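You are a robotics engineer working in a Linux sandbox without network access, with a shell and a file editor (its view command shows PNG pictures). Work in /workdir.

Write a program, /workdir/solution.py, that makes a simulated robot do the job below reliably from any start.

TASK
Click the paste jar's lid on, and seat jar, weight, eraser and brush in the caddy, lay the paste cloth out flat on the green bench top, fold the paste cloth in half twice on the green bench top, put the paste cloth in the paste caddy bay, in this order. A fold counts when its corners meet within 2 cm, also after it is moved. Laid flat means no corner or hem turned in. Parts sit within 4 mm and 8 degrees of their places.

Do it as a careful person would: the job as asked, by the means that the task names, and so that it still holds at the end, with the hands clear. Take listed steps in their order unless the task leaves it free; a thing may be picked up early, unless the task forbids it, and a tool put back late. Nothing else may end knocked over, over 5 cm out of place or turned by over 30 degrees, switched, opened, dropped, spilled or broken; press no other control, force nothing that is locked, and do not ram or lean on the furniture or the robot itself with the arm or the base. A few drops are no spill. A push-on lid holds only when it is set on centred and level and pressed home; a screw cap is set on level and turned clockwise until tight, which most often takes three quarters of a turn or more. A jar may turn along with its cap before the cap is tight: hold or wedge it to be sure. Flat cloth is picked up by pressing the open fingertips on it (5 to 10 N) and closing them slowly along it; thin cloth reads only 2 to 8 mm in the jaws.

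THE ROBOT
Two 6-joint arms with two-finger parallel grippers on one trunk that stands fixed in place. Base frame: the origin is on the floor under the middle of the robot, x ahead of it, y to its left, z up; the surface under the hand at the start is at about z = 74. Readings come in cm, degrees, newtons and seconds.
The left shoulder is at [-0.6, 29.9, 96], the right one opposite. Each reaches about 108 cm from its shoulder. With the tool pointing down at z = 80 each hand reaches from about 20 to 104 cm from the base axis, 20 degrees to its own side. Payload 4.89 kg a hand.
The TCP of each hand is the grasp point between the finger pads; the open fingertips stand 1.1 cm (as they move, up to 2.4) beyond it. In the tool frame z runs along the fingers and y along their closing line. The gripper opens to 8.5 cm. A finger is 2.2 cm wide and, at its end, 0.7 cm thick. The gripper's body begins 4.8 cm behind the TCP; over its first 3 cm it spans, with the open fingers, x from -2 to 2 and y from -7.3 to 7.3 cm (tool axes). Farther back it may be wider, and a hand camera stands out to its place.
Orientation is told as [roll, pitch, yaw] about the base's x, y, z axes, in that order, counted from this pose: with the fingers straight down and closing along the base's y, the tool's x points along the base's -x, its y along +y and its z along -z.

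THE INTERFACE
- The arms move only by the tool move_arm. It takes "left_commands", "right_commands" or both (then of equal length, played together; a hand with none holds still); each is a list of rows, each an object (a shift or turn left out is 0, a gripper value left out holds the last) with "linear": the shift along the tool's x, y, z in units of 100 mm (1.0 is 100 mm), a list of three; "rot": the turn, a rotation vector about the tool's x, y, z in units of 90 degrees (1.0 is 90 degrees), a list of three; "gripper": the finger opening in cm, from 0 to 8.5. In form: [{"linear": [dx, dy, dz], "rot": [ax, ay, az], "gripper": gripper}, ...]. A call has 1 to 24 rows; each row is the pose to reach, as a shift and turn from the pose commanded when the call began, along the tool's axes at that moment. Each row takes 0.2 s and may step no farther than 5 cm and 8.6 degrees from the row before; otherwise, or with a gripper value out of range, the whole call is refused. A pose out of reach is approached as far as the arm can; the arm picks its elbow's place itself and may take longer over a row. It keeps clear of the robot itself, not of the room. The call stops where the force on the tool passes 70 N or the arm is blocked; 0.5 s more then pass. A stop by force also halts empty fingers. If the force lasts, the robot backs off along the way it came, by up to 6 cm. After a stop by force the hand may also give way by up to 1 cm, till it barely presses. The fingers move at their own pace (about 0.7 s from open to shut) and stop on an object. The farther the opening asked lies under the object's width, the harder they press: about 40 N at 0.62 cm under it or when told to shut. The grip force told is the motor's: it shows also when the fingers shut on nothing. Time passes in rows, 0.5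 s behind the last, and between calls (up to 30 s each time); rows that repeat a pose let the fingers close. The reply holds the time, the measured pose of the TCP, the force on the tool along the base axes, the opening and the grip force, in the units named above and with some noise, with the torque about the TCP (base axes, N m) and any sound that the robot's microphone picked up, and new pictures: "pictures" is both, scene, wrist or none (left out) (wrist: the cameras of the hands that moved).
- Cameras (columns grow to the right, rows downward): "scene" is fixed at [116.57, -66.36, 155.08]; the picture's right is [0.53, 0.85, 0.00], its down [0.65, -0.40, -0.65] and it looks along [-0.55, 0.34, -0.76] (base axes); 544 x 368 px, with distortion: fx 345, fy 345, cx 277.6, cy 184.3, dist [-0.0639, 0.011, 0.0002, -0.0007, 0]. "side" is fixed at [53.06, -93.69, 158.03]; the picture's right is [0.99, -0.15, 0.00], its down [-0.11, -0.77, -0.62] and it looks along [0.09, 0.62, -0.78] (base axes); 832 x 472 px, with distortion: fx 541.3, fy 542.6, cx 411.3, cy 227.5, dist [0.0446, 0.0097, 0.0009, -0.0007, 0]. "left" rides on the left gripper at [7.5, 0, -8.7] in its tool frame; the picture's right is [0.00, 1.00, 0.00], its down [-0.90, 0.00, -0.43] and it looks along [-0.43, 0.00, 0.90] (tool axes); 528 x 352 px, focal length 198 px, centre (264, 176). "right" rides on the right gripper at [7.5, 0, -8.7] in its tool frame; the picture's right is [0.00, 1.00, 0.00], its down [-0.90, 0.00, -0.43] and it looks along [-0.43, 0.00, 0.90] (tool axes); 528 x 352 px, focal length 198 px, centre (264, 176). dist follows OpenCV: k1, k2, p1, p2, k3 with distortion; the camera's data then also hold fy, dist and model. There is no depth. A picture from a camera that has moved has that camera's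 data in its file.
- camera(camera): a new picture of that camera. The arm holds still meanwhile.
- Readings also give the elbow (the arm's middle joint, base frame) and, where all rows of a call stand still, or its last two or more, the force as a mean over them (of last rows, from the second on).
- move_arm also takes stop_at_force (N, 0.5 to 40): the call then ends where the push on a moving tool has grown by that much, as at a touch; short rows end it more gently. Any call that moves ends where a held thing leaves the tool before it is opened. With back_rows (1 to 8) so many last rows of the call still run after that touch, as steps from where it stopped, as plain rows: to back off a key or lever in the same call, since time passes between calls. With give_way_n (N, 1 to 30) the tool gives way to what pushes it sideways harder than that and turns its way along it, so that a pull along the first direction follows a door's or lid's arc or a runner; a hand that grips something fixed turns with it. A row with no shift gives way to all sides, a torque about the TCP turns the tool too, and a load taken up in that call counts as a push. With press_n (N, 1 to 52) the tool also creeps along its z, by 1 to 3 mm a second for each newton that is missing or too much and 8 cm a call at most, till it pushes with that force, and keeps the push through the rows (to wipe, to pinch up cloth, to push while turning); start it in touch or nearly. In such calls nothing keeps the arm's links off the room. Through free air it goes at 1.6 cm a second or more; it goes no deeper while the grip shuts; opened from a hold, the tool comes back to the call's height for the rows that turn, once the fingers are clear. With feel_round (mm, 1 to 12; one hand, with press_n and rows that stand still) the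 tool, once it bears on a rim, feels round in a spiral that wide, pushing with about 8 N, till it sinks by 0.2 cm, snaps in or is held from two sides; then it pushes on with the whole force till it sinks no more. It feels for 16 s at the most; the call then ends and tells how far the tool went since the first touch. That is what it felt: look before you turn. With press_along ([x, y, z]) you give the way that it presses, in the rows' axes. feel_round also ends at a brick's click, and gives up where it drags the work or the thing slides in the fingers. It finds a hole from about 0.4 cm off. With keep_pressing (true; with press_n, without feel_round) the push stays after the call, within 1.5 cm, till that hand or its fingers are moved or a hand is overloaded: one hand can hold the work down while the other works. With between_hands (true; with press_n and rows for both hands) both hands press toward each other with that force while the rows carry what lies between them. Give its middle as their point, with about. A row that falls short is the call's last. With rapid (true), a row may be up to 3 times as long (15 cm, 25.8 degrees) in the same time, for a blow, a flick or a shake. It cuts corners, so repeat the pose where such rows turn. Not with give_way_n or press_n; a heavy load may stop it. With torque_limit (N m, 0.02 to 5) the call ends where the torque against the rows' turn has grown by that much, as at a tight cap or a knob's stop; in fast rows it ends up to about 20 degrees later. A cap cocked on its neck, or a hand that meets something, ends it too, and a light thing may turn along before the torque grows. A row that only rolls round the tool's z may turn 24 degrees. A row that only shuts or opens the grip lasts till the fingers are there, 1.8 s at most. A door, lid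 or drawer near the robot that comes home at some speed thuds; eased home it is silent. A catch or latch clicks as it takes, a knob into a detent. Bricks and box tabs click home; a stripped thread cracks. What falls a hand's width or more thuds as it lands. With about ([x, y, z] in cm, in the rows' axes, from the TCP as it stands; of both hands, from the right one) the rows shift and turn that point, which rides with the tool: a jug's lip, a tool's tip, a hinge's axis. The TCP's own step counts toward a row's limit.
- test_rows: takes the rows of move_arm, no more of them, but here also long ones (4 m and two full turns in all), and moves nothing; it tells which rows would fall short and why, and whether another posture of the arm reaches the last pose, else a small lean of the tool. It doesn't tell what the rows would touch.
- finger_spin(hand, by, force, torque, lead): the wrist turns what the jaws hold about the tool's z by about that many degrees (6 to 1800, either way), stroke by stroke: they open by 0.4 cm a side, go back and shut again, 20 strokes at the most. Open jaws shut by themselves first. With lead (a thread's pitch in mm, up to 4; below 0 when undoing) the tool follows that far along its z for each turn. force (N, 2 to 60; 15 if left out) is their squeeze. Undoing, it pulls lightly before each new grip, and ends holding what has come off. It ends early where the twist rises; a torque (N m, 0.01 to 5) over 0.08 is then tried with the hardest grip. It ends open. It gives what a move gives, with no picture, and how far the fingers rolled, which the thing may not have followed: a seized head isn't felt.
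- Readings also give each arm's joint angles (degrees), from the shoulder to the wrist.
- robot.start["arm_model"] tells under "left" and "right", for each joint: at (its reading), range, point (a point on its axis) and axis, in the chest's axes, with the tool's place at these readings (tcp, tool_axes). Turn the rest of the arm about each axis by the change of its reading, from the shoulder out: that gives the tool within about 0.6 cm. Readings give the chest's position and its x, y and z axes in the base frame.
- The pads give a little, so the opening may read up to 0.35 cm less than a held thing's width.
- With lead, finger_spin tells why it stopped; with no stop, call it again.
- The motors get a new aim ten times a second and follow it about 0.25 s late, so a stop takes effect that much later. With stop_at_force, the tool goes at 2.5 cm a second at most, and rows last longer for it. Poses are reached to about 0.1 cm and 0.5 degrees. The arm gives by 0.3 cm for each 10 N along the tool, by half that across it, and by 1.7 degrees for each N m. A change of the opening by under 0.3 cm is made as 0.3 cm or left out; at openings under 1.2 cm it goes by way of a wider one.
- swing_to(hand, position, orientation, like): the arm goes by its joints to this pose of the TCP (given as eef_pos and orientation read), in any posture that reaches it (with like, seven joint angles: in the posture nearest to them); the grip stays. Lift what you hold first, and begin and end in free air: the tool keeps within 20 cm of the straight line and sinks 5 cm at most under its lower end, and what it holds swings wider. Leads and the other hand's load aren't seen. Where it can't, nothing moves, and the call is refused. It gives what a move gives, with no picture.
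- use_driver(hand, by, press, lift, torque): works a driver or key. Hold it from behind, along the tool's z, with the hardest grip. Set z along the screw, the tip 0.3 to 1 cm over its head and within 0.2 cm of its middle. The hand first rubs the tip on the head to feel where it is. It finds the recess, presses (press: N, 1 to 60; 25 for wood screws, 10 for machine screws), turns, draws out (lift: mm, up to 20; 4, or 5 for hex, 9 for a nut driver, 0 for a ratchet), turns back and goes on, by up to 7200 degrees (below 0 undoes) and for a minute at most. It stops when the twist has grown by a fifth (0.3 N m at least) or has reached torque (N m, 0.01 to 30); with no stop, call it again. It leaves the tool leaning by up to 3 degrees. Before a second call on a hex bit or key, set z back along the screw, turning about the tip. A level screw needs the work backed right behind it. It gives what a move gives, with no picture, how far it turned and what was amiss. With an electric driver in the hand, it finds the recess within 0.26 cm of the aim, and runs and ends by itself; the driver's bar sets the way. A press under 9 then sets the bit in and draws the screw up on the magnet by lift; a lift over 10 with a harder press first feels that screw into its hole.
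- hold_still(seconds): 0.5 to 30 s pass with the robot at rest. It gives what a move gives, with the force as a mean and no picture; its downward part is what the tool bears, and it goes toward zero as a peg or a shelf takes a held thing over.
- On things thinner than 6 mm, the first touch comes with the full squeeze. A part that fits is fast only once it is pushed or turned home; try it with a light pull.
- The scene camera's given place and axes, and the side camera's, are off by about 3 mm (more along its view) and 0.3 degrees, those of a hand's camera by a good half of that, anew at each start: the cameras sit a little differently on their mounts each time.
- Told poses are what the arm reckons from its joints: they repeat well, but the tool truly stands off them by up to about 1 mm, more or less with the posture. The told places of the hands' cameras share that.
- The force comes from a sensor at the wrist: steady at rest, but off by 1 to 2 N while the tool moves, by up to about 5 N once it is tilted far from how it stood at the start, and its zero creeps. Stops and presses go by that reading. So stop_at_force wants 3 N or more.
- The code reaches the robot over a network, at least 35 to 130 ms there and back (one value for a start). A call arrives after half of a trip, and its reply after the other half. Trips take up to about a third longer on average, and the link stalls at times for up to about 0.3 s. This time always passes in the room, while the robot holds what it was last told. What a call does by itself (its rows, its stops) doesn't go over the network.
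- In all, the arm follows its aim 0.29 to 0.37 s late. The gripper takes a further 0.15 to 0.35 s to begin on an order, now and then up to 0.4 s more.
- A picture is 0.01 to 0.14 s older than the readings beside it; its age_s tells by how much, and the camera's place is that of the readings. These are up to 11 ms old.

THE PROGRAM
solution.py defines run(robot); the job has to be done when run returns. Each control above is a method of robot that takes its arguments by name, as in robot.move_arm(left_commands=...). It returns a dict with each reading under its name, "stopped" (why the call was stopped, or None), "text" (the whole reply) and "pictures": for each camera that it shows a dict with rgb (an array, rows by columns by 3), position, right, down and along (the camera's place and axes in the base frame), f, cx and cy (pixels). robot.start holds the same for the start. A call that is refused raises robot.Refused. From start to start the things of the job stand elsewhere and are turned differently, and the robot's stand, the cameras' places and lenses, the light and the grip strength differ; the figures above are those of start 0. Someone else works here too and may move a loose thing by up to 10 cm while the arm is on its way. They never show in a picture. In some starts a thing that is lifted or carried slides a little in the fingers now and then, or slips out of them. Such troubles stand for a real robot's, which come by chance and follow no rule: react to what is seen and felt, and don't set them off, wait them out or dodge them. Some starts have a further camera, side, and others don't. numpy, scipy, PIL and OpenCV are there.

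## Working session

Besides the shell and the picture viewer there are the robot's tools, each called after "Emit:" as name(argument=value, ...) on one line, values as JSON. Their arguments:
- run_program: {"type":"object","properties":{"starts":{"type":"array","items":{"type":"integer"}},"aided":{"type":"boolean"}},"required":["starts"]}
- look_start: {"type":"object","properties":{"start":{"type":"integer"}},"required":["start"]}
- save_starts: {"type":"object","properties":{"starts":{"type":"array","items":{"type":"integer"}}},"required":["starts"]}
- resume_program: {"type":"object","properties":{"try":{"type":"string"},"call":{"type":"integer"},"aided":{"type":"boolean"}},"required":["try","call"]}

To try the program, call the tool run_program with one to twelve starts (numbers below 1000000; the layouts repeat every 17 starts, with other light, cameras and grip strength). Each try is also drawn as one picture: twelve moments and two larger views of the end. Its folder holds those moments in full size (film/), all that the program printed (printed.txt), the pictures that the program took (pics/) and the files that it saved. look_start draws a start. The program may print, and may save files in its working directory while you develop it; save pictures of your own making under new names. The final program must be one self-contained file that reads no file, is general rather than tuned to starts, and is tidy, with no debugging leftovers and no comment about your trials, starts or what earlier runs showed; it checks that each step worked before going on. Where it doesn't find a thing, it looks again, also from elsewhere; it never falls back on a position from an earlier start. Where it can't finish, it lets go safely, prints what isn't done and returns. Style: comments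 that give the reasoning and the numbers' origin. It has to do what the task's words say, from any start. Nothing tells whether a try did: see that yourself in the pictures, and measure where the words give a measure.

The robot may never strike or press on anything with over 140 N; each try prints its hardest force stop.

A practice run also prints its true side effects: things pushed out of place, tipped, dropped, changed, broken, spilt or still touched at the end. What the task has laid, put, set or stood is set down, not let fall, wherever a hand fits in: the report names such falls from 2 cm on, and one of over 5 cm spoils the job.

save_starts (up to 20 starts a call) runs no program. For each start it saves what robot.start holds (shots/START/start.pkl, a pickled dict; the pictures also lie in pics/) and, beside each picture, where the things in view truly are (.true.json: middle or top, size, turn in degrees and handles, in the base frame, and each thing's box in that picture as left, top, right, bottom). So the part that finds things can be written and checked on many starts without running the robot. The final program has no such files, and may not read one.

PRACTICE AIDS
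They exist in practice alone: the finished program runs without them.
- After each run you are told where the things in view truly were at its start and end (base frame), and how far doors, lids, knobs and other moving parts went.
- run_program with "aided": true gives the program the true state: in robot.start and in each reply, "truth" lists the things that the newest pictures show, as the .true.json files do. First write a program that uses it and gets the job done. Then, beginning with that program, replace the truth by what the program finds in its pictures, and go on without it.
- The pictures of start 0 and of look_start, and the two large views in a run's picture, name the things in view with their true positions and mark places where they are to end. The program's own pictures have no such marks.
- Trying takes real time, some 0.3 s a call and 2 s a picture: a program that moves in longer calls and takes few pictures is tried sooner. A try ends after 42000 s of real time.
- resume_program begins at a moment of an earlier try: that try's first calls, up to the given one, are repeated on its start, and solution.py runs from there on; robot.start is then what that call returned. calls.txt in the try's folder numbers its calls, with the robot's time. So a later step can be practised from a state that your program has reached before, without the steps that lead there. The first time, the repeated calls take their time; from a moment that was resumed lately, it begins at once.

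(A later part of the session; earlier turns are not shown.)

Emit:
run_program(starts=[0,4,5,8,12,13,1,2,3,10,11,9], aided=true)

```text
start 0: the program ran to its end; ended at 176 s after 107 calls; force stops 0; side effects: rinse tray was pushed out of place; picture: runs/011_start0/film.png
truly, at the start (base frame, cm): paste jar middle [76.4, -13.6, 76.4], turned 132.0 degrees; brass weight middle [75.6, -24.3, 76.1], turned -46.0 degrees; eraser middle [51.8, -52.8, 75.4], turned -99.0 degrees; paste brush middle [63.8, -26.1, 74.6], turned 152.0 degrees; jar lid middle [72.1, -30.5, 74.6], turned 140.0 degrees; paste cloth middle [65.7, -66.0, 75.9], its own corners [[66.5, -56.8, 74.5], [54.5, -67.3, 74.5], [59.5, -71.2, 76.0], [73.5, -69.7, 74.1]], 38% lying open; green bench top top [59.4, -79.2, 74.0], turned -135.0 degrees; paste caddy bay top [88.5, -38.8, 74.8], turned -135.0 degrees; second right window handle middle [89.4, -0.5, 117.7], turned to 0.0 degrees (shut 0.0, open 90.0); drip tray middle [62.7, -63.1, 74.9], turned -133.0 degrees; letter k block middle [51.3, -75.6, 76.0], turned -135.0 degrees
truly, at the end (base frame, cm): paste jar middle [83.4, -53.6, 77.2], turned 107.0 degrees; brass weight middle [73.5, -43.7, 76.9], turned -52.0 degrees; eraser middle [78.3, -48.4, 76.2], turned -135.0 degrees; paste brush middle [75.1, -52.4, 76.8], turned 45.0 degrees; jar lid middle [83.4, -53.6, 79.5], turned 135.0 degrees; paste cloth middle [52.4, -53.3, 74.5], its own corners [[60.9, -44.3, 74.9], [51.4, -62.9, 74.2], [35.3, -55.4, 74.3], [55.0, -39.1, 74.1]], 67% lying open; green bench top top [59.4, -79.2, 74.0], turned -135.0 degrees; paste caddy bay top [88.4, -38.8, 74.8], turned -135.0 degrees; letter k block middle [51.3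, -75.6, 76.0], turned -135.0 degrees; letter o block middle [54.7, -79.0, 76.0], turned -135.0 degrees; drip tray middle [69.3, -69.6, 74.9], turned -133.0 degrees; letter m block middle [47.9, -79.0, 76.0], turned -135.0 degrees; letter r block middle [51.3, -82.4, 76.0], turned -135.0 degrees; type spacer middle [44.5, -82.4, 75.8], turned -135.0 degrees; type board middle [51.3, -82.4, 74.6], turned -135.0 degrees; letter e block middle [47.9, -85.8, 76.0], turned -135.0 degrees
truly, parts that move: second right window handle turns from 0 (shut) to 90 (open) degrees: 0 at the start, 0 to 0 on the way, 0 at the end
745.3556575775146

start 4: the program ran to its end; ended at 166 s after 107 calls; force stops 0; side effects: rinse tray was pushed out of place; picture: runs/011_start4/film.png
truly, at the start (base frame, cm): paste jar middle [83.3, -10.4, 76.4], turned -155.0 degrees; brass weight middle [56.5, -38.2, 76.1], turned 136.0 degrees; eraser middle [66.4, -36.8, 75.4], turned 37.0 degrees; paste brush middle [72.5, -20.8, 74.6], turned -45.0 degrees; jar lid middle [72.3, -29.7, 74.6], turned 164.0 degrees; paste cloth middle [73.1, -58.6, 75.9], its own corners [[73.3, -50.8, 74.5], [61.4, -59.7, 74.5], [67.0, -64.0, 76.9], [80.1, -61.7, 74.1]], 38% lying open; green bench top top [66.5, -72.1, 74.0], turned -135.0 degrees; paste caddy bay top [95.5, -31.7, 74.8], turned -135.0 degrees; letter m block middle [54.9, -71.9, 76.0], turned -135.0 degrees; letter k block middle [58.3, -68.5, 76.0], turned -135.0 degrees; type spacer middle [51.5, -75.3, 75.8], turned -135.0 degrees; letter r block middle [58.3, -75.3, 76.0], turned -135.0 degrees; letter o block middle [61.7, -71.9, 76.0], turned -135.0 degrees; letter e block middle [54.9, -78.7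, 76.0], turned -135.0 degrees; type board middle [58.3, -75.3, 74.6], turned -135.0 degrees; drip tray middle [70.2, -55.1, 74.9], turned -131.0 degrees
truly, at the end (base frame, cm): paste jar middle [90.4, -46.5, 77.2], turned -177.0 degrees; brass weight middle [80.7, -36.6, 76.9], turned 157.0 degrees; eraser middle [85.4, -41.5, 76.2], turned 45.0 degrees; paste brush middle [81.9, -45.2, 76.8], turned -135.0 degrees; jar lid middle [90.4, -46.5, 79.5], turned 171.0 degrees; paste cloth middle [59.4, -47.2, 74.4], its own corners [[69.5, -39.7, 74.8], [58.1, -57.3, 74.2], [42.4, -48.7, 74.4], [61.7, -32.0, 74.1]], 73% lying open; green bench top top [66.5, -72.1, 74.0], turned -135.0 degrees; paste caddy bay top [95.5, -31.8, 74.8], turned -135.0 degrees; letter k block middle [58.3, -68.5, 76.0], turned -135.0 degrees; drip tray middle [77.0, -61.9, 74.9], turned -131.0 degrees; letter o block middle [61.7, -71.9, 76.0], turned -135.0 degrees; letter m block middle [54.9, -71.9, 76.0], turned -135.0 degrees; letter r block middle [58.3, -75.3, 76.0], turned -135.0 degrees; type spacer middle [51.5, -75.3, 75.8], turned -135.0 degrees; type board middle [58.3, -75.3, 74.6], turned -135.0 degrees; letter e block middle [54.9, -78.7, 76.0], turned -135.0 degrees
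truly, parts that move: second right window handle turns from 0 (shut) to 90 (open) degrees: 0 at the start, 0 to 0 on the way, 0 at the end
705.5844066143036

start 5: the program ran to its end; ended at 162 s after 107 calls; force stops 0; side effects: rinse tray was pushed out of place; picture: runs/011_start5/film.png
truly, at the start (base frame, cm): paste jar middle [82.8, -20.5, 76.4], turned -27.0 degrees; brass weight middle [46.5, -51.9, 76.1], turned -118.0 degrees; eraser middle [73.4, -31.2, 75.4], turned 64.0 degrees; paste brush middle [53.0, -44.8, 74.6], turned -109.0 degrees; jar lid middle [64.7, -33.3, 74.6], turned 21.0 degrees; paste cloth middle [65.6, -65.4, 76.1], its own corners [[66.6, -57.0, 74.5], [54.5, -67.4, 74.5], [59.8, -71.1, 76.5], [73.8, -68.3, 75.8]], 35% lying open; green bench top top [59.4, -79.2, 74.0], turned -135.0 degrees; paste caddy bay top [88.5, -38.8, 74.8], turned -135.0 degrees; second right window handle middle [89.4, -0.5, 117.7], turned to 0.0 degrees (shut 0.0, open 90.0); letter k block middle [51.3, -75.6, 76.0], turned -135.0 degrees; letter m block middle [47.9, -79.0, 76.0], turned -135.0 degrees; type spacer middle [44.5, -82.4, 75.8], turned -135.0 degrees; drip tray middle [64.8, -63.5, 74.9], turned -139.0 degrees; letter o block middle [54.7, -79.0, 76.0], turned -135.0 degrees; letter r block middle [51.3, -82.4, 76.0], turned -135.0 degrees; type board middle [51.3, -82.4, 74.6], turned -135.0 degrees
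truly, at the end (base frame, cm): paste jar middle [83.5, -53.6, 77.2], turned -39.0 degrees; brass weight middle [73.6, -43.6, 76.9], turned -85.0 degrees; eraser middle [78.4, -48.6, 76.2], turned 45.0 degrees; paste brush middle [75.0, -52.3, 76.8], turned -135.0 degrees; jar lid middle [61.4, -26.8, 74.6], turned 21.0 degrees; paste cloth middle [52.4, -55.0, 74.3], its own corners [[64.2, -48.9, 74.8], [50.9, -65.5, 74.2], [35.4, -56.4, 74.5], [53.5, -38.6, 74.1]], 80% lying open; green bench top top [59.4, -79.2, 74.0], turned -135.0 degrees; paste caddy bay top [88.5, -38.8, 74.8], turned -135.0 degrees; letter k block middle [51.3, -75.6, 76.0], turned -135.0 degrees; drip tray middle [69.5, -68.2, 74.9], turned -139.0 degrees; letter o block middle [54.7, -79.0, 76.0], turned -135.0 degrees; letter m block middle [47.9, -79.0, 76.0], turned -135.0 degrees; letter r block middle [51.3, -82.4, 76.0], turned -135.0 degrees; type spacer middle [44.5, -82.4, 75.8], turned -135.0 degrees; type board middle [51.3, -82.4, 74.6], turned -135.0 degrees; letter e block middle [47.9, -85.8, 76.0], turned -135.0 degrees
truly, parts that move: second right window handle turns from 0 (shut) to 90 (open) degrees: 0 at the start, 0 to 0 on the way, 0 at the end
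649.2949390411377

start 8: the program ran to its end; ended at 316 s after 187 calls; force stops 0; side effects: rinse tray was pushed out of place; picture: runs/011_start8/film.png
truly, at the start (base frame, cm): paste jar middle [87.0, -18.0, 76.4], turned -37.0 degrees; brass weight middle [75.4, -17.1, 76.1], turned 174.0 degrees; eraser middle [59.2, -37.0, 75.4], turned -107.0 degrees; paste brush middle [63.8, -23.7, 74.6], turned 113.0 degrees; jar lid middle [71.7, -29.1, 74.6], turned 7.0 degrees; paste cloth middle [73.4, -58.8, 75.9], its own corners [[73.5, -50.9, 74.5], [61.7, -60.0, 74.5], [67.9, -64.5, 76.8], [80.7, -62.1, 74.5]], 39% lying open; green bench top top [66.5, -72.1, 74.0], turned -135.0 degrees; paste caddy bay top [95.5, -31.7, 74.8], turned -135.0 degrees; letter k block middle [58.3, -68.5, 76.0], turned -135.0 degrees; letter m block middle [54.9, -71.9, 76.0], turned -135.0 degrees; letter o block middle [61.7, -71.9, 76.0], turned -135.0 degrees; type spacer middle [51.5, -75.3, 75.8], turned -135.0 degrees; drip tray middle [70.9, -56.0, 74.9], turned -130.0 degrees; letter r block middle [58.3, -75.3, 76.0], turned -135.0 degrees; type board middle [58.3, -75.3, 74.6], turned -135.0 degrees; letter e block middle [54.9, -78.7, 76.0], turned -135.0 degrees
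truly, at the end (base frame, cm): paste jar middle [90.3, -46.4, 77.2], turned -45.0 degrees; brass weight middle [80.5, -36.5, 76.9], turned 169.0 degrees; eraser middle [85.4, -41.4, 76.2], turned -135.0 degrees; paste brush middle [82.0, -45.2, 76.8], turned 45.0 degrees; jar lid middle [90.3, -46.4, 79.5], turned 18.0 degrees; paste cloth middle [95.0, -28.6, 76.4], its own corners [[96.2, -21.6, 74.9], [90.2, -25.3, 75.5], [99.9, -27.5, 77.3], [94.6, -27.0, 77.0]], 19% lying open; green bench top top [66.5, -72.1, 74.0], turned -135.0 degrees; paste caddy bay top [95.5, -31.7, 74.8], turned -135.0 degrees; paste caddy middle [91.9, -35.4, 75.7], turned -135.0 degrees; drip tray middle [77.0, -62.1, 74.9], turned -130.0 degrees
truly, parts that move: second right window handle turns from 0 (shut) to 90 (open) degrees: 0 at the start, 0 to 0 on the way, 0 at the end
2142.397582054138

start 12: the program ran to its end; ended at 183 s after 122 calls; force stops 0; side effects: rinse tray was pushed out of place; picture: runs/011_start12/film.png
truly, at the start (base frame, cm): paste jar middle [51.1, -40.9, 76.4], turned -26.0 degrees; brass weight middle [60.2, -32.2, 76.1], turned 35.0 degrees; eraser middle [62.9, -41.2, 75.4], turned 179.0 degrees; paste brush middle [78.3, -19.6, 74.6], turned -8.0 degrees; jar lid middle [72.9, -31.5, 74.6], turned 154.0 degrees; paste cloth middle [65.8, -65.5, 75.9], its own corners [[66.1, -57.5, 74.5], [54.5, -67.2, 74.5], [59.7, -70.9, 76.0], [72.8, -68.0, 75.5]], 38% lying open; green bench top top [59.4, -79.2, 74.0], turned -135.0 degrees; paste caddy bay top [88.5, -38.8, 74.8], turned -135.0 degrees; drip tray middle [62.6, -63.9, 74.9], turned -133.0 degrees; second right window handle middle [89.4, -0.5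, 117.7], turned to 0.0 degrees (shut 0.0, open 90.0); letter k block middle [51.3, -75.6, 76.0], turned -135.0 degrees; letter m block middle [47.9, -79.0, 76.0], turned -135.0 degrees; letter o block middle [54.7, -79.0, 76.0], turned -135.0 degrees; letter r block middle [51.3, -82.4, 76.0], turned -135.0 degrees; type spacer middle [44.5, -82.4, 75.8], turned -135.0 degrees; type board middle [51.3, -82.4, 74.6], turned -135.0 degrees
truly, at the end (base frame, cm): paste jar middle [83.4, -53.5, 77.2], turned -16.0 degrees; brass weight middle [73.5, -43.7, 76.9], turned 33.0 degrees; eraser middle [78.4, -48.5, 76.2], turned -135.0 degrees; paste brush middle [75.0, -52.2, 76.8], turned -135.0 degrees; jar lid middle [83.4, -53.5, 79.5], turned 168.0 degrees; paste cloth middle [49.8, -52.6, 74.2], its own corners [[52.7, -36.2, 74.1], [67.3, -55.9, 74.1], [45.7, -68.3, 74.1], [32.0, -49.8, 74.1]], 93% lying open; green bench top top [59.4, -79.2, 74.0], turned -135.0 degrees; paste caddy bay top [88.5, -38.8, 74.8], turned -135.0 degrees; type spacer middle [44.5, -82.4, 75.8], turned -135.0 degrees; letter e block middle [47.9, -85.8, 76.0], turned -135.0 degrees; letter m block middle [47.9, -79.0, 76.0], turned -135.0 degrees; type chase middle [34.7, -94.7, 75.5], turned -135.0 degrees; letter r block middle [51.3, -82.4, 76.0], turned -135.0 degrees; letter t block middle [51.3, -89.2, 76.0], turned -135.0 degrees; letter k block middle [51.3, -75.6, 76.0], turned -135.0 degrees; type board middle [51.3, -82.4, 74.6], turned -135.0 degrees
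truly, parts that move: second right window handle turns from 0 (shut) to 90 (open) degrees: 0 at the start, 0 to 0 on the way, 0 at the end
733.5838439464569

start 13: the program ran to its end; ended at 169 s after 106 calls; force stops 0; side effects: rinse tray was pushed out of place; picture: runs/011_start13/film.png
truly, at the start (base frame, cm): paste jar middle [80.0, -23.2, 76.4], turned 95.0 degrees; brass weight middle [85.5, -15.2, 76.1], turned 151.0 degrees; eraser middle [62.9, -43.8, 75.4], turned 127.0 degrees; paste brush middle [63.9, -27.1, 74.6], turned -82.0 degrees; jar lid middle [53.7, -48.5, 74.6], turned 41.0 degrees; paste cloth middle [73.3, -58.7, 75.9], its own corners [[73.5, -51.1, 74.5], [61.7, -60.0, 74.5], [67.6, -64.3, 76.8], [81.4, -61.6, 74.5]], 39% lying open; green bench top top [66.5, -72.1, 74.0], turned -135.0 degrees; paste caddy bay top [95.5, -31.7, 74.8], turned -135.0 degrees; letter m block middle [54.9, -71.9, 76.0], turned -135.0 degrees; type spacer middle [51.5, -75.3, 75.8], turned -135.0 degrees; letter k block middle [58.3, -68.5, 76.0], turned -135.0 degrees; letter r block middle [58.3, -75.3, 76.0], turned -135.0 degrees; letter e block middle [54.9, -78.7, 76.0], turned -135.0 degrees; letter o block middle [61.7, -71.9, 76.0], turned -135.0 degrees; type board middle [58.3, -75.3, 74.6], turned -135.0 degrees; type chase middle [41.8, -87.6, 75.5], turned -135.0 degrees
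truly, at the end (base frame, cm): paste jar middle [90.5, -46.4, 77.2], turned 83.0 degrees; brass weight middle [80.6, -36.6, 76.9], turned 146.0 degrees; eraser middle [85.4, -41.4, 76.2], turned -135.0 degrees; paste brush middle [82.0, -45.2, 76.8], turned -135.0 degrees; jar lid middle [90.5, -46.4, 79.5], turned 77.0 degrees; paste cloth middle [59.4, -49.4, 74.4], its own corners [[75.2, -48.5, 74.5], [58.7, -58.9, 77.4], [42.2, -48.8, 74.2], [61.4, -32.2, 74.1]], 83% lying open; green bench top top [66.5, -72.1, 74.0], turned -135.0 degrees; paste caddy bay top [95.5, -31.8, 74.8], turned -135.0 degrees; letter k block middle [58.3, -68.5, 76.0], turned -135.0 degrees; drip tray middle [77.3, -61.7, 74.9], turned -131.0 degrees; letter o block middle [61.7, -71.9, 76.0], turned -135.0 degrees; letter m block middle [54.9, -71.9, 76.0], turned -135.0 degrees; letter r block middle [58.3, -75.3, 76.0], turned -135.0 degrees; type spacer middle [51.5, -75.3, 75.8], turned -135.0 degrees; type board middle [58.3, -75.3, 74.6], turned -135.0 degrees; letter e block middle [54.9, -78.7, 76.0], turned -135.0 degrees
truly, parts that move: second right window handle turns from 0 (shut) to 90 (open) degrees: 0 at the start, 0 to 0 on the way, 0 at the end
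682.1322500705719

start 1: the program ran to its end; ended at 153 s after 99 calls; force stops 0; side effects: none; picture: runs/011_start1/film.png
truly, at the start (base frame, cm): paste jar middle [73.3, 22.2, 76.4], turned -110.0 degrees; brass weight middle [73.2, 1.2, 76.1], turned 59.0 degrees; eraser middle [66.6, 31.8, 75.4], turned 1.0 degrees; paste brush middle [72.5, 45.3, 74.6], turned 152.0 degrees; jar lid middle [69.0, 12.6, 74.6], turned -31.0 degrees; paste cloth middle [92.9, 4.8, 76.0], its own corners [[87.1, 11.6, 74.5], [86.0, -3.9, 74.5], [94.3, -4.8, 76.6], [101.4, 8.6, 74.1]], 38% lying open; green bench top top [98.0, -9.0, 74.0], turned -90.0 degrees; paste caddy bay top [90.0, 40.1, 74.8], turned -90.0 degrees; second right window handle middle [63.6, 67.8, 117.7], turned to 0.0 degrees (shut 0.0, open 90.0); paste caddy middle [90.0, 35.0, 75.7], turned -90.0 degrees
truly, at the end (base frame, cm): paste jar middle [96.8, 26.0, 77.2], turned -114.0 degrees; brass weight middle [82.9, 26.1, 76.9], turned 69.0 degrees; eraser middle [89.8, 26.1, 76.2], turned -90.0 degrees; paste brush middle [90.0, 21.0, 76.8], turned 90.0 degrees; jar lid middle [64.3, 9.8, 74.6], turned -33.0 degrees; paste cloth middle [75.2, -21.1, 74.5], its own corners [[76.8, -8.1, 76.3], [82.5, -30.3, 74.8], [64.6, -34.7, 74.3], [66.4, -9.3, 74.1]], 70% lying open; green bench top top [98.0, -9.0, 74.0], turned -90.0 degrees; paste caddy bay top [90.0, 40.1, 74.8], turned -90.0 degrees; type spacer middle [89.7, -21.8, 75.8], turned -90.0 degrees; letter m block middle [89.7, -17.0, 76.0], turned -90.0 degrees; letter k block middle [89.7, -12.2, 76.0], turned -90.0 degrees; letter e block middle [94.5, -21.8, 76.0], turned -90.0 degrees; letter r block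 middle [94.5, -17.0, 76.0], turned -90.0 degrees; letter o block middle [94.5, -12.2, 76.0], turned -90.0 degrees; type board middle [94.5, -17.0, 74.6], turned -90.0 degrees; type chase middle [91.5, -37.4, 75.5], turned -90.0 degrees
truly, parts that move: second right window handle turns from 0 (shut) to 90 (open) degrees: 0 at the start, 0 to 0 on the way, 0 at the end
625.5360844135284

start 2: the program ran to its end; ended at 191 s after 120 calls; force stops 0; side effects: paste cloth is still touched; picture: runs/011_start2/film.png
truly, at the start (base frame, cm): paste jar middle [70.4, 33.2, 76.4], turned 74.0 degrees; brass weight middle [73.6, 20.4, 76.1], turned -116.0 degrees; eraser middle [73.8, 8.6, 75.4], turned -140.0 degrees; paste brush middle [61.3, 33.9, 74.6], turned 166.0 degrees; jar lid middle [64.5, 14.3, 74.6], turned -54.0 degrees; paste cloth middle [93.3, 5.0, 76.0], its own corners [[87.9, 10.7, 74.5], [85.6, -3.8, 74.5], [96.3, -4.8, 76.4], [101.0, 9.2, 75.8]], 42% lying open; green bench top top [98.0, -9.0, 74.0], turned -90.0 degrees; paste caddy bay top [90.0, 40.1, 74.8], turned -90.0 degrees; second right window handle middle [63.6, 67.8, 117.7], turned to 0.0 degrees (shut 0.0, open 90.0); letter k block middle [89.7, -12.2, 76.0], turned -90.0 degrees; letter m block middle [89.7, -17.0, 76.0], turned -90.0 degrees; type spacer middle [89.7, -21.8, 75.8], turned -90.0 degrees
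truly, at the end (base frame, cm): paste jar middle [96.8, 26.1, 77.2], turned 58.0 degrees; brass weight middle [82.9, 26.1, 76.9], turned -120.0 degrees; eraser middle [89.7, 26.1, 76.2], turned -90.0 degrees; paste brush middle [89.9, 21.0, 76.8], turned 90.0 degrees; jar lid middle [96.8, 26.1, 79.5], turned -64.0 degrees; paste cloth middle [71.4, -21.6, 74.4], its own corners [[60.8, -14.5, 74.6], [75.2, -16.8, 74.6], [83.0, -33.6, 74.3], [58.2, -29.8, 74.1]], 72% lying open; green bench top top [98.0, -9.0, 74.0], turned -90.0 degrees; paste caddy bay top [90.0, 40.1, 74.8], turned -90.0 degrees; type chase middle [91.5, -37.4, 75.5], turned -90.0 degrees; letter m block middle [89.7, -17.0, 76.0], turned -90.0 degrees; letter c block middle [89.7, -57.0, 76.0], turned -90.0 degrees; letter k block middle [89.7, -12.2, 76.0], turned -90.0 degrees; type board middle [94.5, -17.0, 74.6], turned -90.0 degrees; letter p block middle [94.5, -57.0, 76.0], turned -90.0 degrees; type board middle [94.5, -57.0, 74.6], turned -90.0 degrees; letter o block middle [94.5, -12.2, 76.0], turned -90.0 degrees
truly, parts that move: second right window handle turns from 0 (shut) to 90 (open) degrees: 0 at the start, 0 to 0 on the way, 0 at the end
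885.2720274925232

start 3: the program ran to its end; ended at 146 s after 100 calls; force stops 0; side effects: none; picture: runs/011_start3/film.png
truly, at the start (base frame, cm): paste jar middle [69.4, 43.6, 76.4], turned 100.0 degrees; brass weight middle [69.9, -3.1, 76.1], turned 171.0 degrees; eraser middle [72.0, 3.1, 75.4], turned 69.0 degrees; paste brush middle [65.0, 25.6, 74.6], turned 170.0 degrees; jar lid middle [71.8, 15.3, 74.6], turned 179.0 degrees; paste cloth middle [93.0, 5.3, 76.0], its own corners [[87.6, 11.1, 74.5], [85.9, -3.8, 74.5], [92.6, -2.6, 76.9], [100.4, 8.8, 74.4]], 38% lying open; green bench top top [98.0, -9.0, 74.0], turned -90.0 degrees; paste caddy bay top [90.0, 40.1, 74.8], turned -90.0 degrees; second right window handle middle [63.6, 67.8, 117.7], turned to 0.0 degrees (shut 0.0, open 90.0); letter m block middle [89.7, -17.0, 76.0], turned -90.0 degrees; letter k block middle [89.7, -12.2, 76.0], turned -90.0 degrees; type spacer middle [89.7, -21.8, 75.8], turned -90.0 degrees; paste caddy middle [90.0, 35.0, 75.7], turned -90.0 degrees; letter r block middle [94.5, -17.0, 76.0], turned -90.0 degrees; letter o block middle [94.5, -12.2, 76.0], turned -90.0 degrees; letter e block middle [94.5, -21.8, 76.0], turned -90.0 degrees
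truly, at the end (base frame, cm): paste jar middle [96.8, 26.0, 77.2], turned 76.0 degrees; brass weight middle [82.9, 26.0, 76.9], turned -136.0 degrees; eraser middle [89.8, 26.1, 76.2], turned 90.0 degrees; paste brush middle [90.0, 21.2, 76.9], turned 89.0 degrees; jar lid middle [96.8, 26.0, 79.5], turned 170.0 degrees; paste cloth middle [75.4, -18.8, 74.4], its own corners [[67.4, -10.7, 74.3], [80.5, -13.3, 74.2], [71.3, -25.4, 74.2], [61.7, -28.8, 74.1]], 62% lying open; green bench top top [98.0, -9.0, 74.0], turned -90.0 degrees; paste caddy bay top [90.0, 40.1, 74.8], turned -90.0 degrees; type spacer middle [89.7, -21.8, 75.8], turned -90.0 degrees; letter m block middle [89.7, -17.0, 76.0], turned -90.0 degrees; letter k block middle [89.7, -12.2, 76.0], turned -90.0 degrees; letter e block middle [94.5, -21.8, 76.0], turned -90.0 degrees; letter r block middle [94.5, -17.0, 76.0], turned -90.0 degrees; letter o block middle [94.5, -12.2, 76.0], turned -90.0 degrees; type board middle [94.5, -17.0, 74.6], turned -90.0 degrees; type chase middle [91.5, -37.4, 75.5], turned -90.0 degrees
truly, parts that move: second right window handle turns from 0 (shut) to 90 (open) degrees: 0 at the start, 0 to 0 on the way, 0 at the end
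597.8606355190277

start 10: the program ran to its end; ended at 161 s after 99 calls; force stops 0; side effects: none; picture: runs/011_start10/film.png
truly, at the start (base frame, cm): paste jar middle [66.9, 55.5, 76.4], turned 16.0 degrees; brass weight middle [72.8, 30.0, 76.1], turned -96.0 degrees; eraser middle [63.0, 14.8, 75.4], turned -52.0 degrees; paste brush middle [62.8, 39.8, 74.6], turned -15.0 degrees; jar lid middle [70.3, 42.2, 74.6], turned -100.0 degrees; paste cloth middle [92.5, 15.0, 76.0], its own corners [[86.8, 21.4, 74.5], [85.4, 6.1, 74.5], [92.4, 7.1, 76.4], [100.4, 20.2, 74.1]], 37% lying open; green bench top top [98.0, 1.0, 74.0], turned -90.0 degrees; paste caddy bay top [90.0, 50.1, 74.8], turned -90.0 degrees; second right window handle middle [63.6, 77.8, 117.7], turned to 0.0 degrees (shut 0.0, open 90.0); letter m block middle [89.7, -7.0, 76.0], turned -90.0 degrees; letter k block middle [89.7, -2.2, 76.0], turned -90.0 degrees; type spacer middle [89.7, -11.8, 75.8], turned -90.0 degrees
truly, at the end (base frame, cm): paste jar middle [96.8, 36.1, 77.2], turned 9.0 degrees; brass weight middle [82.9, 36.1, 76.9], turned -100.0 degrees; eraser middle [89.8, 36.1, 76.2], turned -90.0 degrees; paste brush middle [89.9, 31.0, 76.8], turned -90.0 degrees; jar lid middle [72.6, 51.4, 74.6], turned -100.0 degrees; paste cloth middle [76.1, -12.5, 74.2], its own corners [[82.3, -0.4, 74.7], [81.9, -22.3, 74.2], [63.8, -24.6, 74.4], [65.0, 0.6, 74.1]], 84% lying open; green bench top top [98.0, 1.0, 74.0], turned -90.0 degrees; paste caddy bay top [90.0, 50.1, 74.8], turned -90.0 degrees; type spacer middle [89.7, -11.8, 75.8], turned -90.0 degrees; letter m block middle [89.7, -7.0, 76.0], turned -90.0 degrees; letter k block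 middle [89.7, -2.2, 76.0], turned -90.0 degrees; letter e block middle [94.5, -11.8, 76.0], turned -90.0 degrees; letter r block middle [94.5, -7.0, 76.0], turned -90.0 degrees; letter o block middle [94.5, -2.2, 76.0], turned -90.0 degrees; type board middle [94.5, -7.0, 74.6], turned -90.0 degrees; type chase middle [91.5, -27.4, 75.5], turned -90.0 degrees
truly, parts that move: second right window handle turns from 0 (shut) to 90 (open) degrees: 0 at the start, 0 to 0 on the way, 0 at the end
634.6810646057129

start 11: the program ran to its end; ended at 313 s after 170 calls; force stops 0; side effects: paste cloth is still touched; picture: runs/011_start11/film.png
truly, at the start (base frame, cm): paste jar middle [78.1, 46.5, 76.4], turned 8.0 degrees; brass weight middle [77.4, 13.6, 76.1], turned -84.0 degrees; eraser middle [78.0, 54.3, 75.4], turned 62.0 degrees; paste brush middle [72.6, 29.0, 74.6], turned 178.0 degrees; jar lid middle [79.2, 28.6, 74.6], turned -168.0 degrees; paste cloth middle [97.9, 9.7, 75.9], its own corners [[92.8, 16.7, 74.5], [91.2, 1.0, 74.5], [97.6, 1.7, 77.3], [104.6, 14.0, 74.1]], 37% lying open; green bench top top [103.0, -4.0, 74.0], turned -90.0 degrees; paste caddy bay top [95.0, 45.1, 74.8], turned -90.0 degrees; second right window handle middle [68.6, 72.8, 117.7], turned to 0.0 degrees (shut 0.0, open 90.0)
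truly, at the end (base frame, cm): paste jar middle [102.2, 30.3, 77.2], turned -18.0 degrees; brass weight middle [88.1, 31.2, 76.9], turned -83.0 degrees; eraser middle [95.0, 30.8, 76.2], turned 87.0 degrees; paste brush middle [94.8, 25.5, 76.8], turned 88.0 degrees; jar lid middle [102.2, 30.3, 79.5], turned 173.0 degrees; paste cloth middle [76.3, -6.0, 74.6], its own corners [[87.7, -1.4, 74.7], [87.6, -1.6, 74.1], [67.8, -2.2, 74.1], [67.3, -3.6, 74.3]], 43% lying open; green bench top top [103.0, -4.0, 74.0], turned -90.0 degrees; paste caddy bay top [96.0, 44.6, 74.8], turned -93.0 degrees; letter m block middle [94.7, -12.0, 76.0], turned -90.0 degrees; type spacer middle [94.7, -16.8, 75.8], turned -90.0 degrees; letter k block middle [94.7, -7.2, 76.0], turned -90.0 degrees; drip tray middle [93.7, 11.2, 74.9], turned -90.0 degrees; letter r block middle [99.5, -12.0, 76.0], turned -90.0 degrees; letter e block middle [99.5, -16.8, 76.0], turned -90.0 degrees; type board middle [99.5, -12.0, 74.6], turned -90.0 degrees; letter o block middle [99.5, -7.2, 76.0], turned -90.0 degrees
truly, parts that move: second right window handle turns from 0 (shut) to 90 (open) degrees: 0 at the start, 0 to 0 on the way, 0 at the end
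1954.9625210762024

start 9: the program ran to its end; ended at 167 s after 107 calls; force stops 0; side effects: rinse tray was pushed out of place; picture: runs/011_start9/film.png
truly, at the start (base frame, cm): paste jar middle [76.3, -28.4, 76.4], turned -100.0 degrees; brass weight middle [72.1, -13.9, 76.1], turned -80.0 degrees; eraser middle [61.6, -41.5, 75.4], turned -149.0 degrees; paste brush middle [68.0, -26.6, 74.6], turned -38.0 degrees; jar lid middle [50.8, -42.9, 74.6], turned -5.0 degrees; paste cloth middle [69.2, -62.0, 76.1], its own corners [[69.8, -54.3, 74.5], [58.3, -63.8, 74.5], [63.3, -65.2, 78.3], [76.5, -64.0, 74.1]], 35% lying open; green bench top top [62.9, -75.7, 74.0], turned -135.0 degrees; paste caddy bay top [92.0, -35.3, 74.8], turned -135.0 degrees; letter k block middle [54.8, -72.1, 76.0], turned -135.0 degrees; letter m block middle [51.4, -75.4, 76.0], turned -135.0 degrees; type spacer middle [48.0, -78.8, 75.8], turned -135.0 degrees; letter o block middle [58.2, -75.4, 76.0], turned -135.0 degrees; letter r block middle [54.8, -78.8, 76.0], turned -135.0 degrees; letter e block middle [51.4, -82.2, 76.0], turned -135.0 degrees; type board middle [54.8, -78.8, 74.6], turned -135.0 degrees; drip tray middle [66.2, -58.6, 74.9], turned -139.0 degrees
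truly, at the end (base frame, cm): paste jar middle [86.9, -50.1, 77.2], turned -114.0 degrees; brass weight middle [77.1, -40.1, 76.9], turned -91.0 degrees; eraser middle [81.9, -45.0, 76.2], turned -135.0 degrees; paste brush middle [78.5, -48.9, 76.8], turned -135.0 degrees; jar lid middle [86.9, -50.1, 79.5], turned 20.0 degrees; paste cloth middle [55.9, -49.7, 74.5], its own corners [[65.0, -40.9, 75.2], [55.9, -60.0, 74.4], [39.3, -52.4, 74.3], [57.9, -35.3, 74.1]], 70% lying open; green bench top top [62.9, -75.7, 74.0], turned -135.0 degrees; paste caddy bay top [91.9, -35.3, 74.8], turned -135.0 degrees; letter k block middle [54.8, -72.1, 76.0], turned -135.0 degrees; drip tray middle [72.5, -65.1, 74.9], turned -139.0 degrees; letter o block middle [58.2, -75.4, 76.0], turned -135.0 degrees; letter m block middle [51.4, -75.4, 76.0], turned -135.0 degrees; letter r block middle [54.8, -78.8, 76.0], turned -135.0 degrees; type spacer middle [48.0, -78.8, 75.8], turned -135.0 degrees; type board middle [54.8, -78.8, 74.6], turned -135.0 degrees; letter e block middle [51.4, -82.2, 76.0], turned -135.0 degrees
truly, parts that move: second right window handle turns from 0 (shut) to 90 (open) degrees: 0 at the start, 0 to 0 on the way, 0 at the end
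712.6092975139618
```

```bash
cd /workdir
for s in 0 4 5 11 1; do echo "== $s"; cut -c1-230 runs/011_start$s/log.txt | grep -v -E '^(strip|seated)' | head -36; done
```

```text
== 0
plan lid [ 0.7 54.9 67.   0.   5.2] room 1.4
gripped lid t 17.6 right [-17.44  -5.78  76.35] 55 [ 0. -0.] F [-0.1, 0.6, 0.3] w 5.17
touch lid 0.29 ["stopped in row 5 (right hand): the force on the tool changed by as much as was asked; the commanded pose now lies on the row's line, as far along as the tool got"]
press25 0.24 [1.4, -0.7, 8.2] ['the right tool went since the first touch: [-0.19, -0.05, 0.0]']
press48 -1.12 [0.7, -1.5, 35.2] ['heard: snap']
SET lid [-0.07 -0.07  0.7 ] [78.1, 79.3] 0 21
plan jar [90.3 57.  36.5  0.   5.2] room -2.6
gripped jar t 56.2 right [-26.45   9.19  79.23] 57 [-0. -0.] F [-0.1, 0.4, 0.2] w 5.17
touch jar 0.02 ["stopped in row 6 (right hand): the force on the tool changed by as much as was asked; the commanded pose now lies on the row's line, as far along as the tool got"]
SET jar [0.13 0.05 2.4 ] [74.8, 79.6] 0 152
plan weight [ 0.4 49.3 43.5  0.   4. ] room 4.7
gripped weight t 75.9 right [-19.37   1.07  77.49] 49 [ 0. -0.] F [0.2, 0.5, 0.0] w 4.0
touch weight -0.02 ["stopped in row 6 (right hand): the force on the tool changed by as much as was asked; the commanded pose now lies on the row's line, as far along as the tool got"]
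SET weight [-0.04 -0.02  2.1 ] [74.8, 79.1] 0 173
plan eraser [ 1.5 36.   0.   0.   4. ] room 2.3
gripped eraser t 94.5 right [-16.09 -35.88  77.62] 36 [ 0. -0.] F [0.0, 0.7, 1.1] w 3.83
touch eraser 1.24 ["stopped in row 3 (right hand): the force on the tool changed by as much as was asked; the commanded pose now lies on the row's line, as far along as the tool got"]
  STOP 105.9 stopped in row 4 (right hand): it sank and bears again, or is held from two sides; the commanded pose is now the measured one
feel [-0.22 -0.07  0.  ] ['the right tool went since the first touch: [-0.15, 0.12, -1.2]', 'stopped in row 4 (right hand): it sank and bears again, or is held from two sides; the commanded pose is now the measured one']
SET eraser [-0.17  0.05  1.4 ] [74.8, 77.6] 0 90
plan brush [  2.5 467.    0.    0.    1.3] room 12.5
gripped brush t 117.3 right [-26.38  -8.51  76.63] 107 [-0.  0.] F [0.0, 0.7, 0.1] w 1.48
touch brush 0.05 ["stopped in row 5 (right hand): the force on the tool changed by as much as was asked; the commanded pose now lies on the row's line, as far along as the tool got"]
SET brush [0.14 0.01 0.6 ] [76.2, 77.5] 0 0
tray t 132.5 cloth [[-2.8, -28.3, 0.5], [-3.9, -44.2, 0.5], [2.4, -43.4, 2.0], [11.2, -32.5, 0.1]] 0.38 79.1
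tray t 136.2 right [-11.17 -28.36  77.2 ] 92 [-0. -0.] F [-0.3, 0.3, 0.3] w 0.32
tray2 t 142.3 cloth [[6.3, -28.4, 0.5], [5.2, -44.3, 0.5], [11.9, -43.6, 1.9], [20.1, -32.2, 0.1]] 0.38 79.1
pinch w5.0 t 152.2 right [  7.78 -41.08  76.93] 142 [0. 0.] F [-1.3, 1.1, 8.9] w 0.29
laid t 168.6 cloth [[-23.4, -23.1, 0.6], [-9.5, -39.4, 0.2], [-21.1, -53.1, 0.4], [-34.5, -34.9, -5.1]] 0.83 76.2
shoved t 176.3 cloth [[-15.6, -23.4, 0.9], [-9.2, -43.3, 0.2], [-25.9, -49.4, 0.3], [-23.5, -23.9, 0.1]] 0.67 76.4
ABORT no hem
== 4
plan lid [ 0.3 45.5 67.2  0.   5.2] room 1.7
gripped lid t 18.7 right [-17.82 -15.05  76.24] 46 [-0.  0.] F [0.1, -0.4, 0.5] w 5.18
touch lid 0.2 ["stopped in row 5 (right hand): the force on the tool changed by as much as was asked; the commanded pose now lies on the row's line, as far along as the tool got"]
press25 0.18 [-0.1, -2.4, 7.3] ['the right tool went since the first touch: [-0.16, -0.04, 0.0]']
press48 -3.33 [-1.0, -3.5, 22.4] ['heard: snap']
SET lid [-0.07 -0.07  0.7 ] [78.1, 79.3] 0 51
plan jar [90.3 57.3 42.   0.   5.2] room -2.6
gripped jar t 55.0 right [-23.75   6.36  79.27] 57 [-0. -0.] F [-0.1, -0.5, 0.6] w 5.12
touch jar 0.05 ["stopped in row 6 (right hand): the force on the tool changed by as much as was asked; the commanded pose now lies on the row's line, as far along as the tool got"]
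SET jar [ 0.06 -0.02  2.4 ] [74.8, 79.6] 0 48
plan weight [ 0.4 29.3 49.1  0.   4. ] room 5.7
gripped weight t 72.7 right [-23.02 -32.14  77.44] 29 [0. 0.] F [-0.6, -0.5, 0.6] w 3.97
touch weight 1.13 ["stopped in row 3 (right hand): the force on the tool changed by as much as was asked; the commanded pose now lies on the row's line, as far along as the tool got"]
  STOP 81.5 stopped in row 4 (right hand): it sank and bears again, or is held from two sides; the commanded pose is now the measured one
feel [0.02 0.21 0.  ] ['the right tool went since the first touch: [0.11, 0.14, -1.07]', 'stopped in row 4 (right hand): it sank and bears again, or is held from two sides; the commanded pose is now the measured one']
SET weight [0.1  0.12 2.1 ] [74.8, 79.1] 0 22
plan eraser [  2.4 352.    0.    0.    4. ] room 4.7
gripped eraser t 92.4 right [-16.98 -24.25  77.61] -8 [-0.  0.] F [0.2, -0.1, 0.1] w 3.84
touch eraser 0.03 ["stopped in row 5 (right hand): the force on the tool changed by as much as was asked; the commanded pose now lies on the row's line, as far along as the tool got"]
SET eraser [ 0.04 -0.02  1.4 ] [74.8, 77.6] 0 90
plan brush [ 2.1 90.   0.   0.   1.3] room 10.2
gripped brush t 108.6 right [-23.97  -8.51  76.52] 90 [ 0. -0.] F [-0.5, -0.3, 1.7] w 1.47
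touch brush -0.05 ["stopped in row 6 (right hand): the force on the tool changed by as much as was asked; the commanded pose now lies on the row's line, as far along as the tool got"]
SET brush [-0.07 -0.06  0.6 ] [76.2, 77.5] 0 0
tray t 125.1 cloth [[-2.2, -29.2, 0.5], [-4.3, -43.9, 0.5], [2.7, -43.0, 2.9], [10.3, -32.1, 0.1]] 0.38 79.1
tray t 129.2 right [-11.7  -27.85  77.41] 94 [-0. -0.] F [-0.4, 0.1, -0.2] w 0.32
tray2 t 136.2 cloth [[7.4, -29.2, 0.5], [5.1, -44.0, 0.5], [12.4, -43.2, 3.0], [18.7, -31.9, 0.1]] 0.38 79.1
pinch w5.0 t 143.0 right [  7.63 -40.89  76.97] 142 [ 0. -0.] F [-0.1, -0.9, 8.2] w 0.26
laid t 158.6 cloth [[-23.1, -23.2, 0.7], [-9.6, -39.6, 0.2], [-21.4, -53.3, 0.5], [-34.4, -35.0, -4.9]] 0.83 76.6
shoved t 166.3 cloth [[-12.7, -24.0, 0.8], [-8.3, -44.5, 0.2], [-25.5, -49.6, 0.4], [-23.7, -24.1, 0.1]] 0.73 77.5
ABORT no hem
== 5
plan lid [ 0.4 43.4 60.6  0.   5.2] room 5.1
gripped lid t 18.2 right [-20.65 -12.91  76.41] 43 [0. 0.] F [0.1, -1.7, 3.3] w 0.0
touch lid 0.88 ["stopped in row 4 (right hand): the force on the tool changed by as much as was asked; the commanded pose now lies on the row's line, as far along as the tool got"]
press25 0.88 [3.1, -0.4, 8.6] ['the right tool went since the first touch: [0.02, -0.23, 0.0]']
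press48 0.86 [-7.4, -2.0, 47.8] []
SET lid [-10.68 -19.59  -3.4 ] [74.0, 75.2] 0 66
plan jar [ 0.3 51.3 36.5  0.   5.2] room 2.5
gripped jar t 54.7 right [-17.75   9.38  79.25] 51 [0. 0.] F [-0.2, -0.5, 0.3] w 4.96
touch jar 0.06 ["stopped in row 5 (right hand): the force on the tool changed by as much as was asked; the commanded pose now lies on the row's line, as far along as the tool got"]
SET jar [ 0.06 -0.02  2.4 ] [74.8, 79.6] 0 6
plan weight [ 0.4 11.3 43.5  0.   4. ] room 4.4
gripped weight t 72.0 right [-20.41 -38.95  77.49] 11 [-0. -0.] F [0.2, -0.6, 0.3] w 3.94
touch weight 1.18 ["stopped in row 3 (right hand): the force on the tool changed by as much as was asked; the commanded pose now lies on the row's line, as far along as the tool got"]
  STOP 80.8 stopped in row 4 (right hand): it sank and bears again, or is held from two sides; the commanded pose is now the measured one
feel [0.   0.13 0.  ] ['the right tool went since the first touch: [0.04, 0.11, -1.18]', 'stopped in row 4 (right hand): it sank and bears again, or is held from two sides; the commanded pose is now the measured one']
SET weight [-0.04  0.12  2.1 ] [74.8, 79.1] 0 140
plan eraser [  1.6 379.    0.    0.    4. ] room 3.0
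gripped eraser t 93.7 right [-16.05  -5.3   77.73] 19 [0. 0.] F [0.0, -0.2, 3.3] w 3.84
touch eraser 0.13 ["stopped in row 6 (right hand): the force on the tool changed by as much as was asked; the commanded pose now lies on the row's line, as far along as the tool got"]
SET eraser [ 0.04 -0.02  1.4 ] [74.8, 77.6] 0 90
plan brush [ 0.8 26.   0.   0.   1.3] room 8.1
gripped brush t 109.6 right [-20.87 -29.31  76.59] 26 [0. 0.] F [0.6, -0.6, 0.1] w 1.5
touch brush -0.03 ["stopped in row 6 (right hand): the force on the tool changed by as much as was asked; the commanded pose now lies on the row's line, as far along as the tool got"]
SET brush [0.   0.01 0.6 ] [76.2, 77.5] 0 0
tray t 123.3 cloth [[-2.6, -28.4, 0.5], [-3.8, -44.3, 0.5], [2.5, -43.1, 2.5], [10.5, -31.3, 1.8]] 0.35 79.0
tray t 126.7 right [ -8.61 -26.06  77.33] 86 [-0. -0.] F [-0.3, -0.5, 0.4] w 0.27
tray2 t 132.4 cloth [[4.0, -28.4, 0.5], [2.8, -44.3, 0.5], [9.3, -43.2, 2.5], [17.0, -31.3, 1.7]] 0.35 79.0
pinch w5.0 t 138.6 right [  5.32 -41.12  76.97] 143 [ 0. -0.] F [-0.6, -2.2, 6.9] w 0.27
laid t 154.0 cloth [[-23.6, -23.8, 0.7], [-9.5, -39.4, 0.2], [-20.2, -53.7, 0.6], [-34.1, -36.2, -5.1]] 0.83 76.1
shoved t 161.8 cloth [[-10.0, -24.3, 0.8], [-7.7, -45.5, 0.2], [-25.1, -50.0, 0.5], [-24.9, -24.6, 0.1]] 0.8 77.2
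ABORT no hem
== 11
plan lid [ 0.3 -0.4  3.6  0.   5.2] room 4.1
gripped lid t 16.2 left [-15.85 -16.48  76.32] 0 [-0.  0.] F [0.3, -0.1, 0.3] w 5.17
touch lid 0.62 ["stopped in row 4 (left hand): the force on the tool changed by as much as was asked; the commanded pose now lies on the row's line, as far along as the tool got"]
press25 0.24 [2.1, -0.7, 7.5] ['the left tool went since the first touch: [-0.13, -0.15, 0.0]']
press48 -1.47 [-1.3, -0.3, 33.1] ['heard: snap']
SET lid [ 0.2 -0.2  0.7] [78.1, 79.3] 0 16
plan jar [104.3  13.4  -6.5  14.    5.2] room -2.6
gripped jar t 52.6 left [-17.01   1.11  79.39] 13 [14.  3.] F [0.5, -0.4, 1.0] w 5.17
touch jar 1.16 ["stopped in row 4 (left hand): the force on the tool changed by as much as was asked; the commanded pose now lies on the row's line, as far along as the tool got"]
  STOP 63.5 stopped in row 4 (left hand): it sank and bears again, or is held from two sides; the commanded pose is now the measured one
feel [ 0.13  0.05 -0.03] ['the left tool went since the first touch: [0.09, 0.1, -1.17]', 'stopped in row 4 (left hand): it sank and bears again, or is held from two sides; the commanded pose is now the measured one']
SET jar [0.1  0.05 2.4 ] [74.8, 79.6] 0 165
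plan weight [  0.3 -11.7  -7.6   0.    4. ] room 5.0
gripped weight t 74.9 left [-17.57 -31.5   77.51] -12 [0. 0.] F [0.3, -0.4, 0.2] w 3.91
touch weight 1.19 ["stopped in row 3 (left hand): the force on the tool changed by as much as was asked; the commanded pose now lies on the row's line, as far along as the tool got"]
  STOP 83.9 stopped in row 4 (left hand): it sank and bears again, or is held from two sides; the commanded pose is now the measured one
feel [-0.1   0.16  0.  ] ['the left tool went since the first touch: [-0.09, 0.19, -1.18]', 'stopped in row 4 (left hand): it sank and bears again, or is held from two sides; the commanded pose is now the measured one']
SET weight [-0.2   0.15  2.1 ] [74.8, 79.1] 0 100
plan eraser [  1.5 332.    0.    0.    4. ] room 4.1
gripped eraser t 95.4 left [-16.98   9.23  77.63] -28 [0. 0.] F [0.1, 0.2, 2.8] w 3.84
touch eraser 1.23 ["stopped in row 3 (left hand): the force on the tool changed by as much as was asked; the commanded pose now lies on the row's line, as far along as the tool got"]
  STOP 106.5 stopped in row 4 (left hand): it sank and bears again, or is held from two sides; the commanded pose is now the measured one
feel [-0.11  0.23  0.06] ['the left tool went since the first touch: [-0.13, 0.23, -1.18]', 'stopped in row 4 (left hand): it sank and bears again, or is held from two sides; the commanded pose is now the measured one']
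SET eraser [-0.15  0.15  1.4 ] [74.8, 77.6] 0 90
plan brush [  2.7 448.    0.    0.    1.3] room 8.6
gripped brush t 118.2 left [-22.45 -16.05  76.6 ] 88 [0. 0.] F [0.1, -0.2, 0.6] w 1.48
touch brush 0.62 ["stopped in row 5 (left hand): the force on the tool changed by as much as was asked; the commanded pose now lies on the row's line, as far along as the tool got"]
feel [-0.13 -0.41 -0.12] ['the left tool went since the first touch: [-0.2, -0.46, -0.12]']
SET brush [-0.2 -0.5  0.6] [76.2, 77.5] 0 178
tray t 149.8 cloth [[-2.2, -28.4, 0.5], [-3.8, -44.1, 0.5], [2.6, -43.4, 3.3], [9.6, -31.1, 0.1]] 0.37 78.8
pinch w5.0 t 158.6 left [ -1.6  -40.66  77.12] -38 [10. -8.] F [-0.9, -0.8, 8.0] w 0.47
laid t 177.2 cloth [[-15.0, -43.6, 0.1], [-2.0, -63.6, 3.0], [-22.4, -74.5, 0.3], [-34.9, -57.8, -1.1]] 0.91 77.1
shoved t 184.6 cloth [[-3.7, -51.6, 0.1], [-6.4, -76.2, 0.6], [-30.6, -73.0, 0.4], [-27.3, -48.1, 0.1]] 0.96 75.3
pinch w4.4 t 195.0 left [-26.52 -51.41  76.56] -8 [0. 0.] F [0.1, 0.2, 7.4] w 0.25
pinch w4.4 t 207.2 right [ -5.41 -54.5   76.62] -9 [0. 0.] F [1.1, -0.2, 7.2] w 0.29
relaid t 227.8 cloth [[-4.6, -48.6, 0.1], [-4.7, -71.9, 1.0], [-29.7, -72.6, 0.3], [-30.0, -47.7, 0.1]] 0.97 75.4
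== 1
plan lid [  0.4 -15.  -16.4   0.    5.2] room 1.6
gripped lid t 17.8 left [-21.04 -27.49  76.4 ] -15 [ 0. -0.] F [-0.7, -0.4, 3.4] w 0.0
touch lid 0.88 ["stopped in row 3 (left hand): the force on the tool changed by as much as was asked; the commanded pose now lies on the row's line, as far along as the tool got"]
press25 0.88 [0.8, 2.0, 8.0] ['the left tool went since the first touch: [0.12, -0.23, 0.0]']
press48 0.85 [-9.5, 4.1, 49.7] []
SET lid [ -9.  -12.4  -3.4] [74.0, 75.2] 0 147
plan jar [  4.3  -7.  -10.    4.    5.2] room 4.3
gripped jar t 53.7 left [-16.67 -18.69  79.29] -7 [ 4. -1.] F [-0.3, 0.2, 1.3] w 5.0
touch jar 0.04 ["stopped in row 6 (left hand): the force on the tool changed by as much as was asked; the commanded pose now lies on the row's line, as far along as the tool got"]
SET jar [-0.   -0.05  2.4 ] [74.8, 79.6] 0 66
plan weight [  0.3 -21.3 -11.7   0.    4. ] room 3.7
gripped weight t 70.7 left [-16.81 -38.95  77.44] -22 [0. 0.] F [-0.8, 0.9, 0.9] w 3.94
touch weight -0.02 ["stopped in row 6 (left hand): the force on the tool changed by as much as was asked; the commanded pose now lies on the row's line, as far along as the tool got"]
SET weight [0.   0.05 2.1 ] [74.8, 79.1] 0 69
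plan eraser [ 2.7 91.   0.   0.   4. ] room 4.5
gripped eraser t 88.0 left [-23.38  -8.3   77.57] 91 [0. 0.] F [0.3, 0.1, 0.7] w 3.84
touch eraser -0.01 ["stopped in row 5 (left hand): the force on the tool changed by as much as was asked; the commanded pose now lies on the row's line, as far along as the tool got"]
SET eraser [0.05 0.05 1.4 ] [74.8, 77.6] 0 90
plan brush [  1.6 422.    0.    0.    1.3] room 3.6
gripped brush t 105.4 left [-17.47   5.2   76.61] 62 [0. 0.] F [-0.7, 0.2, 0.7] w 1.5
touch brush 0.01 ["stopped in row 5 (left hand): the force on the tool changed by as much as was asked; the commanded pose now lies on the row's line, as far along as the tool got"]
SET brush [0.  0.  0.6] [76.2, 77.5] 0 0
tray t 120.1 cloth [[-2.9, -28.5, 0.5], [-4.0, -44.0, 0.5], [4.3, -44.9, 2.6], [11.4, -31.5, 0.1]] 0.38 79.0
pinch w5.0 t 129.0 right [ -1.55 -40.74  77.09] -38 [ 5. -3.] F [0.4, -0.5, 8.3] w 0.41
laid t 145.3 cloth [[-22.3, -46.4, 0.7], [-8.8, -64.0, 1.2], [-22.5, -75.6, 0.4], [-35.0, -57.3, -4.5]] 0.79 76.2
shoved t 153.1 cloth [[-13.2, -48.2, 2.3], [-7.5, -70.4, 0.8], [-25.4, -74.8, 0.3], [-23.6, -49.4, 0.1]] 0.7 77.3
ABORT no hem
```

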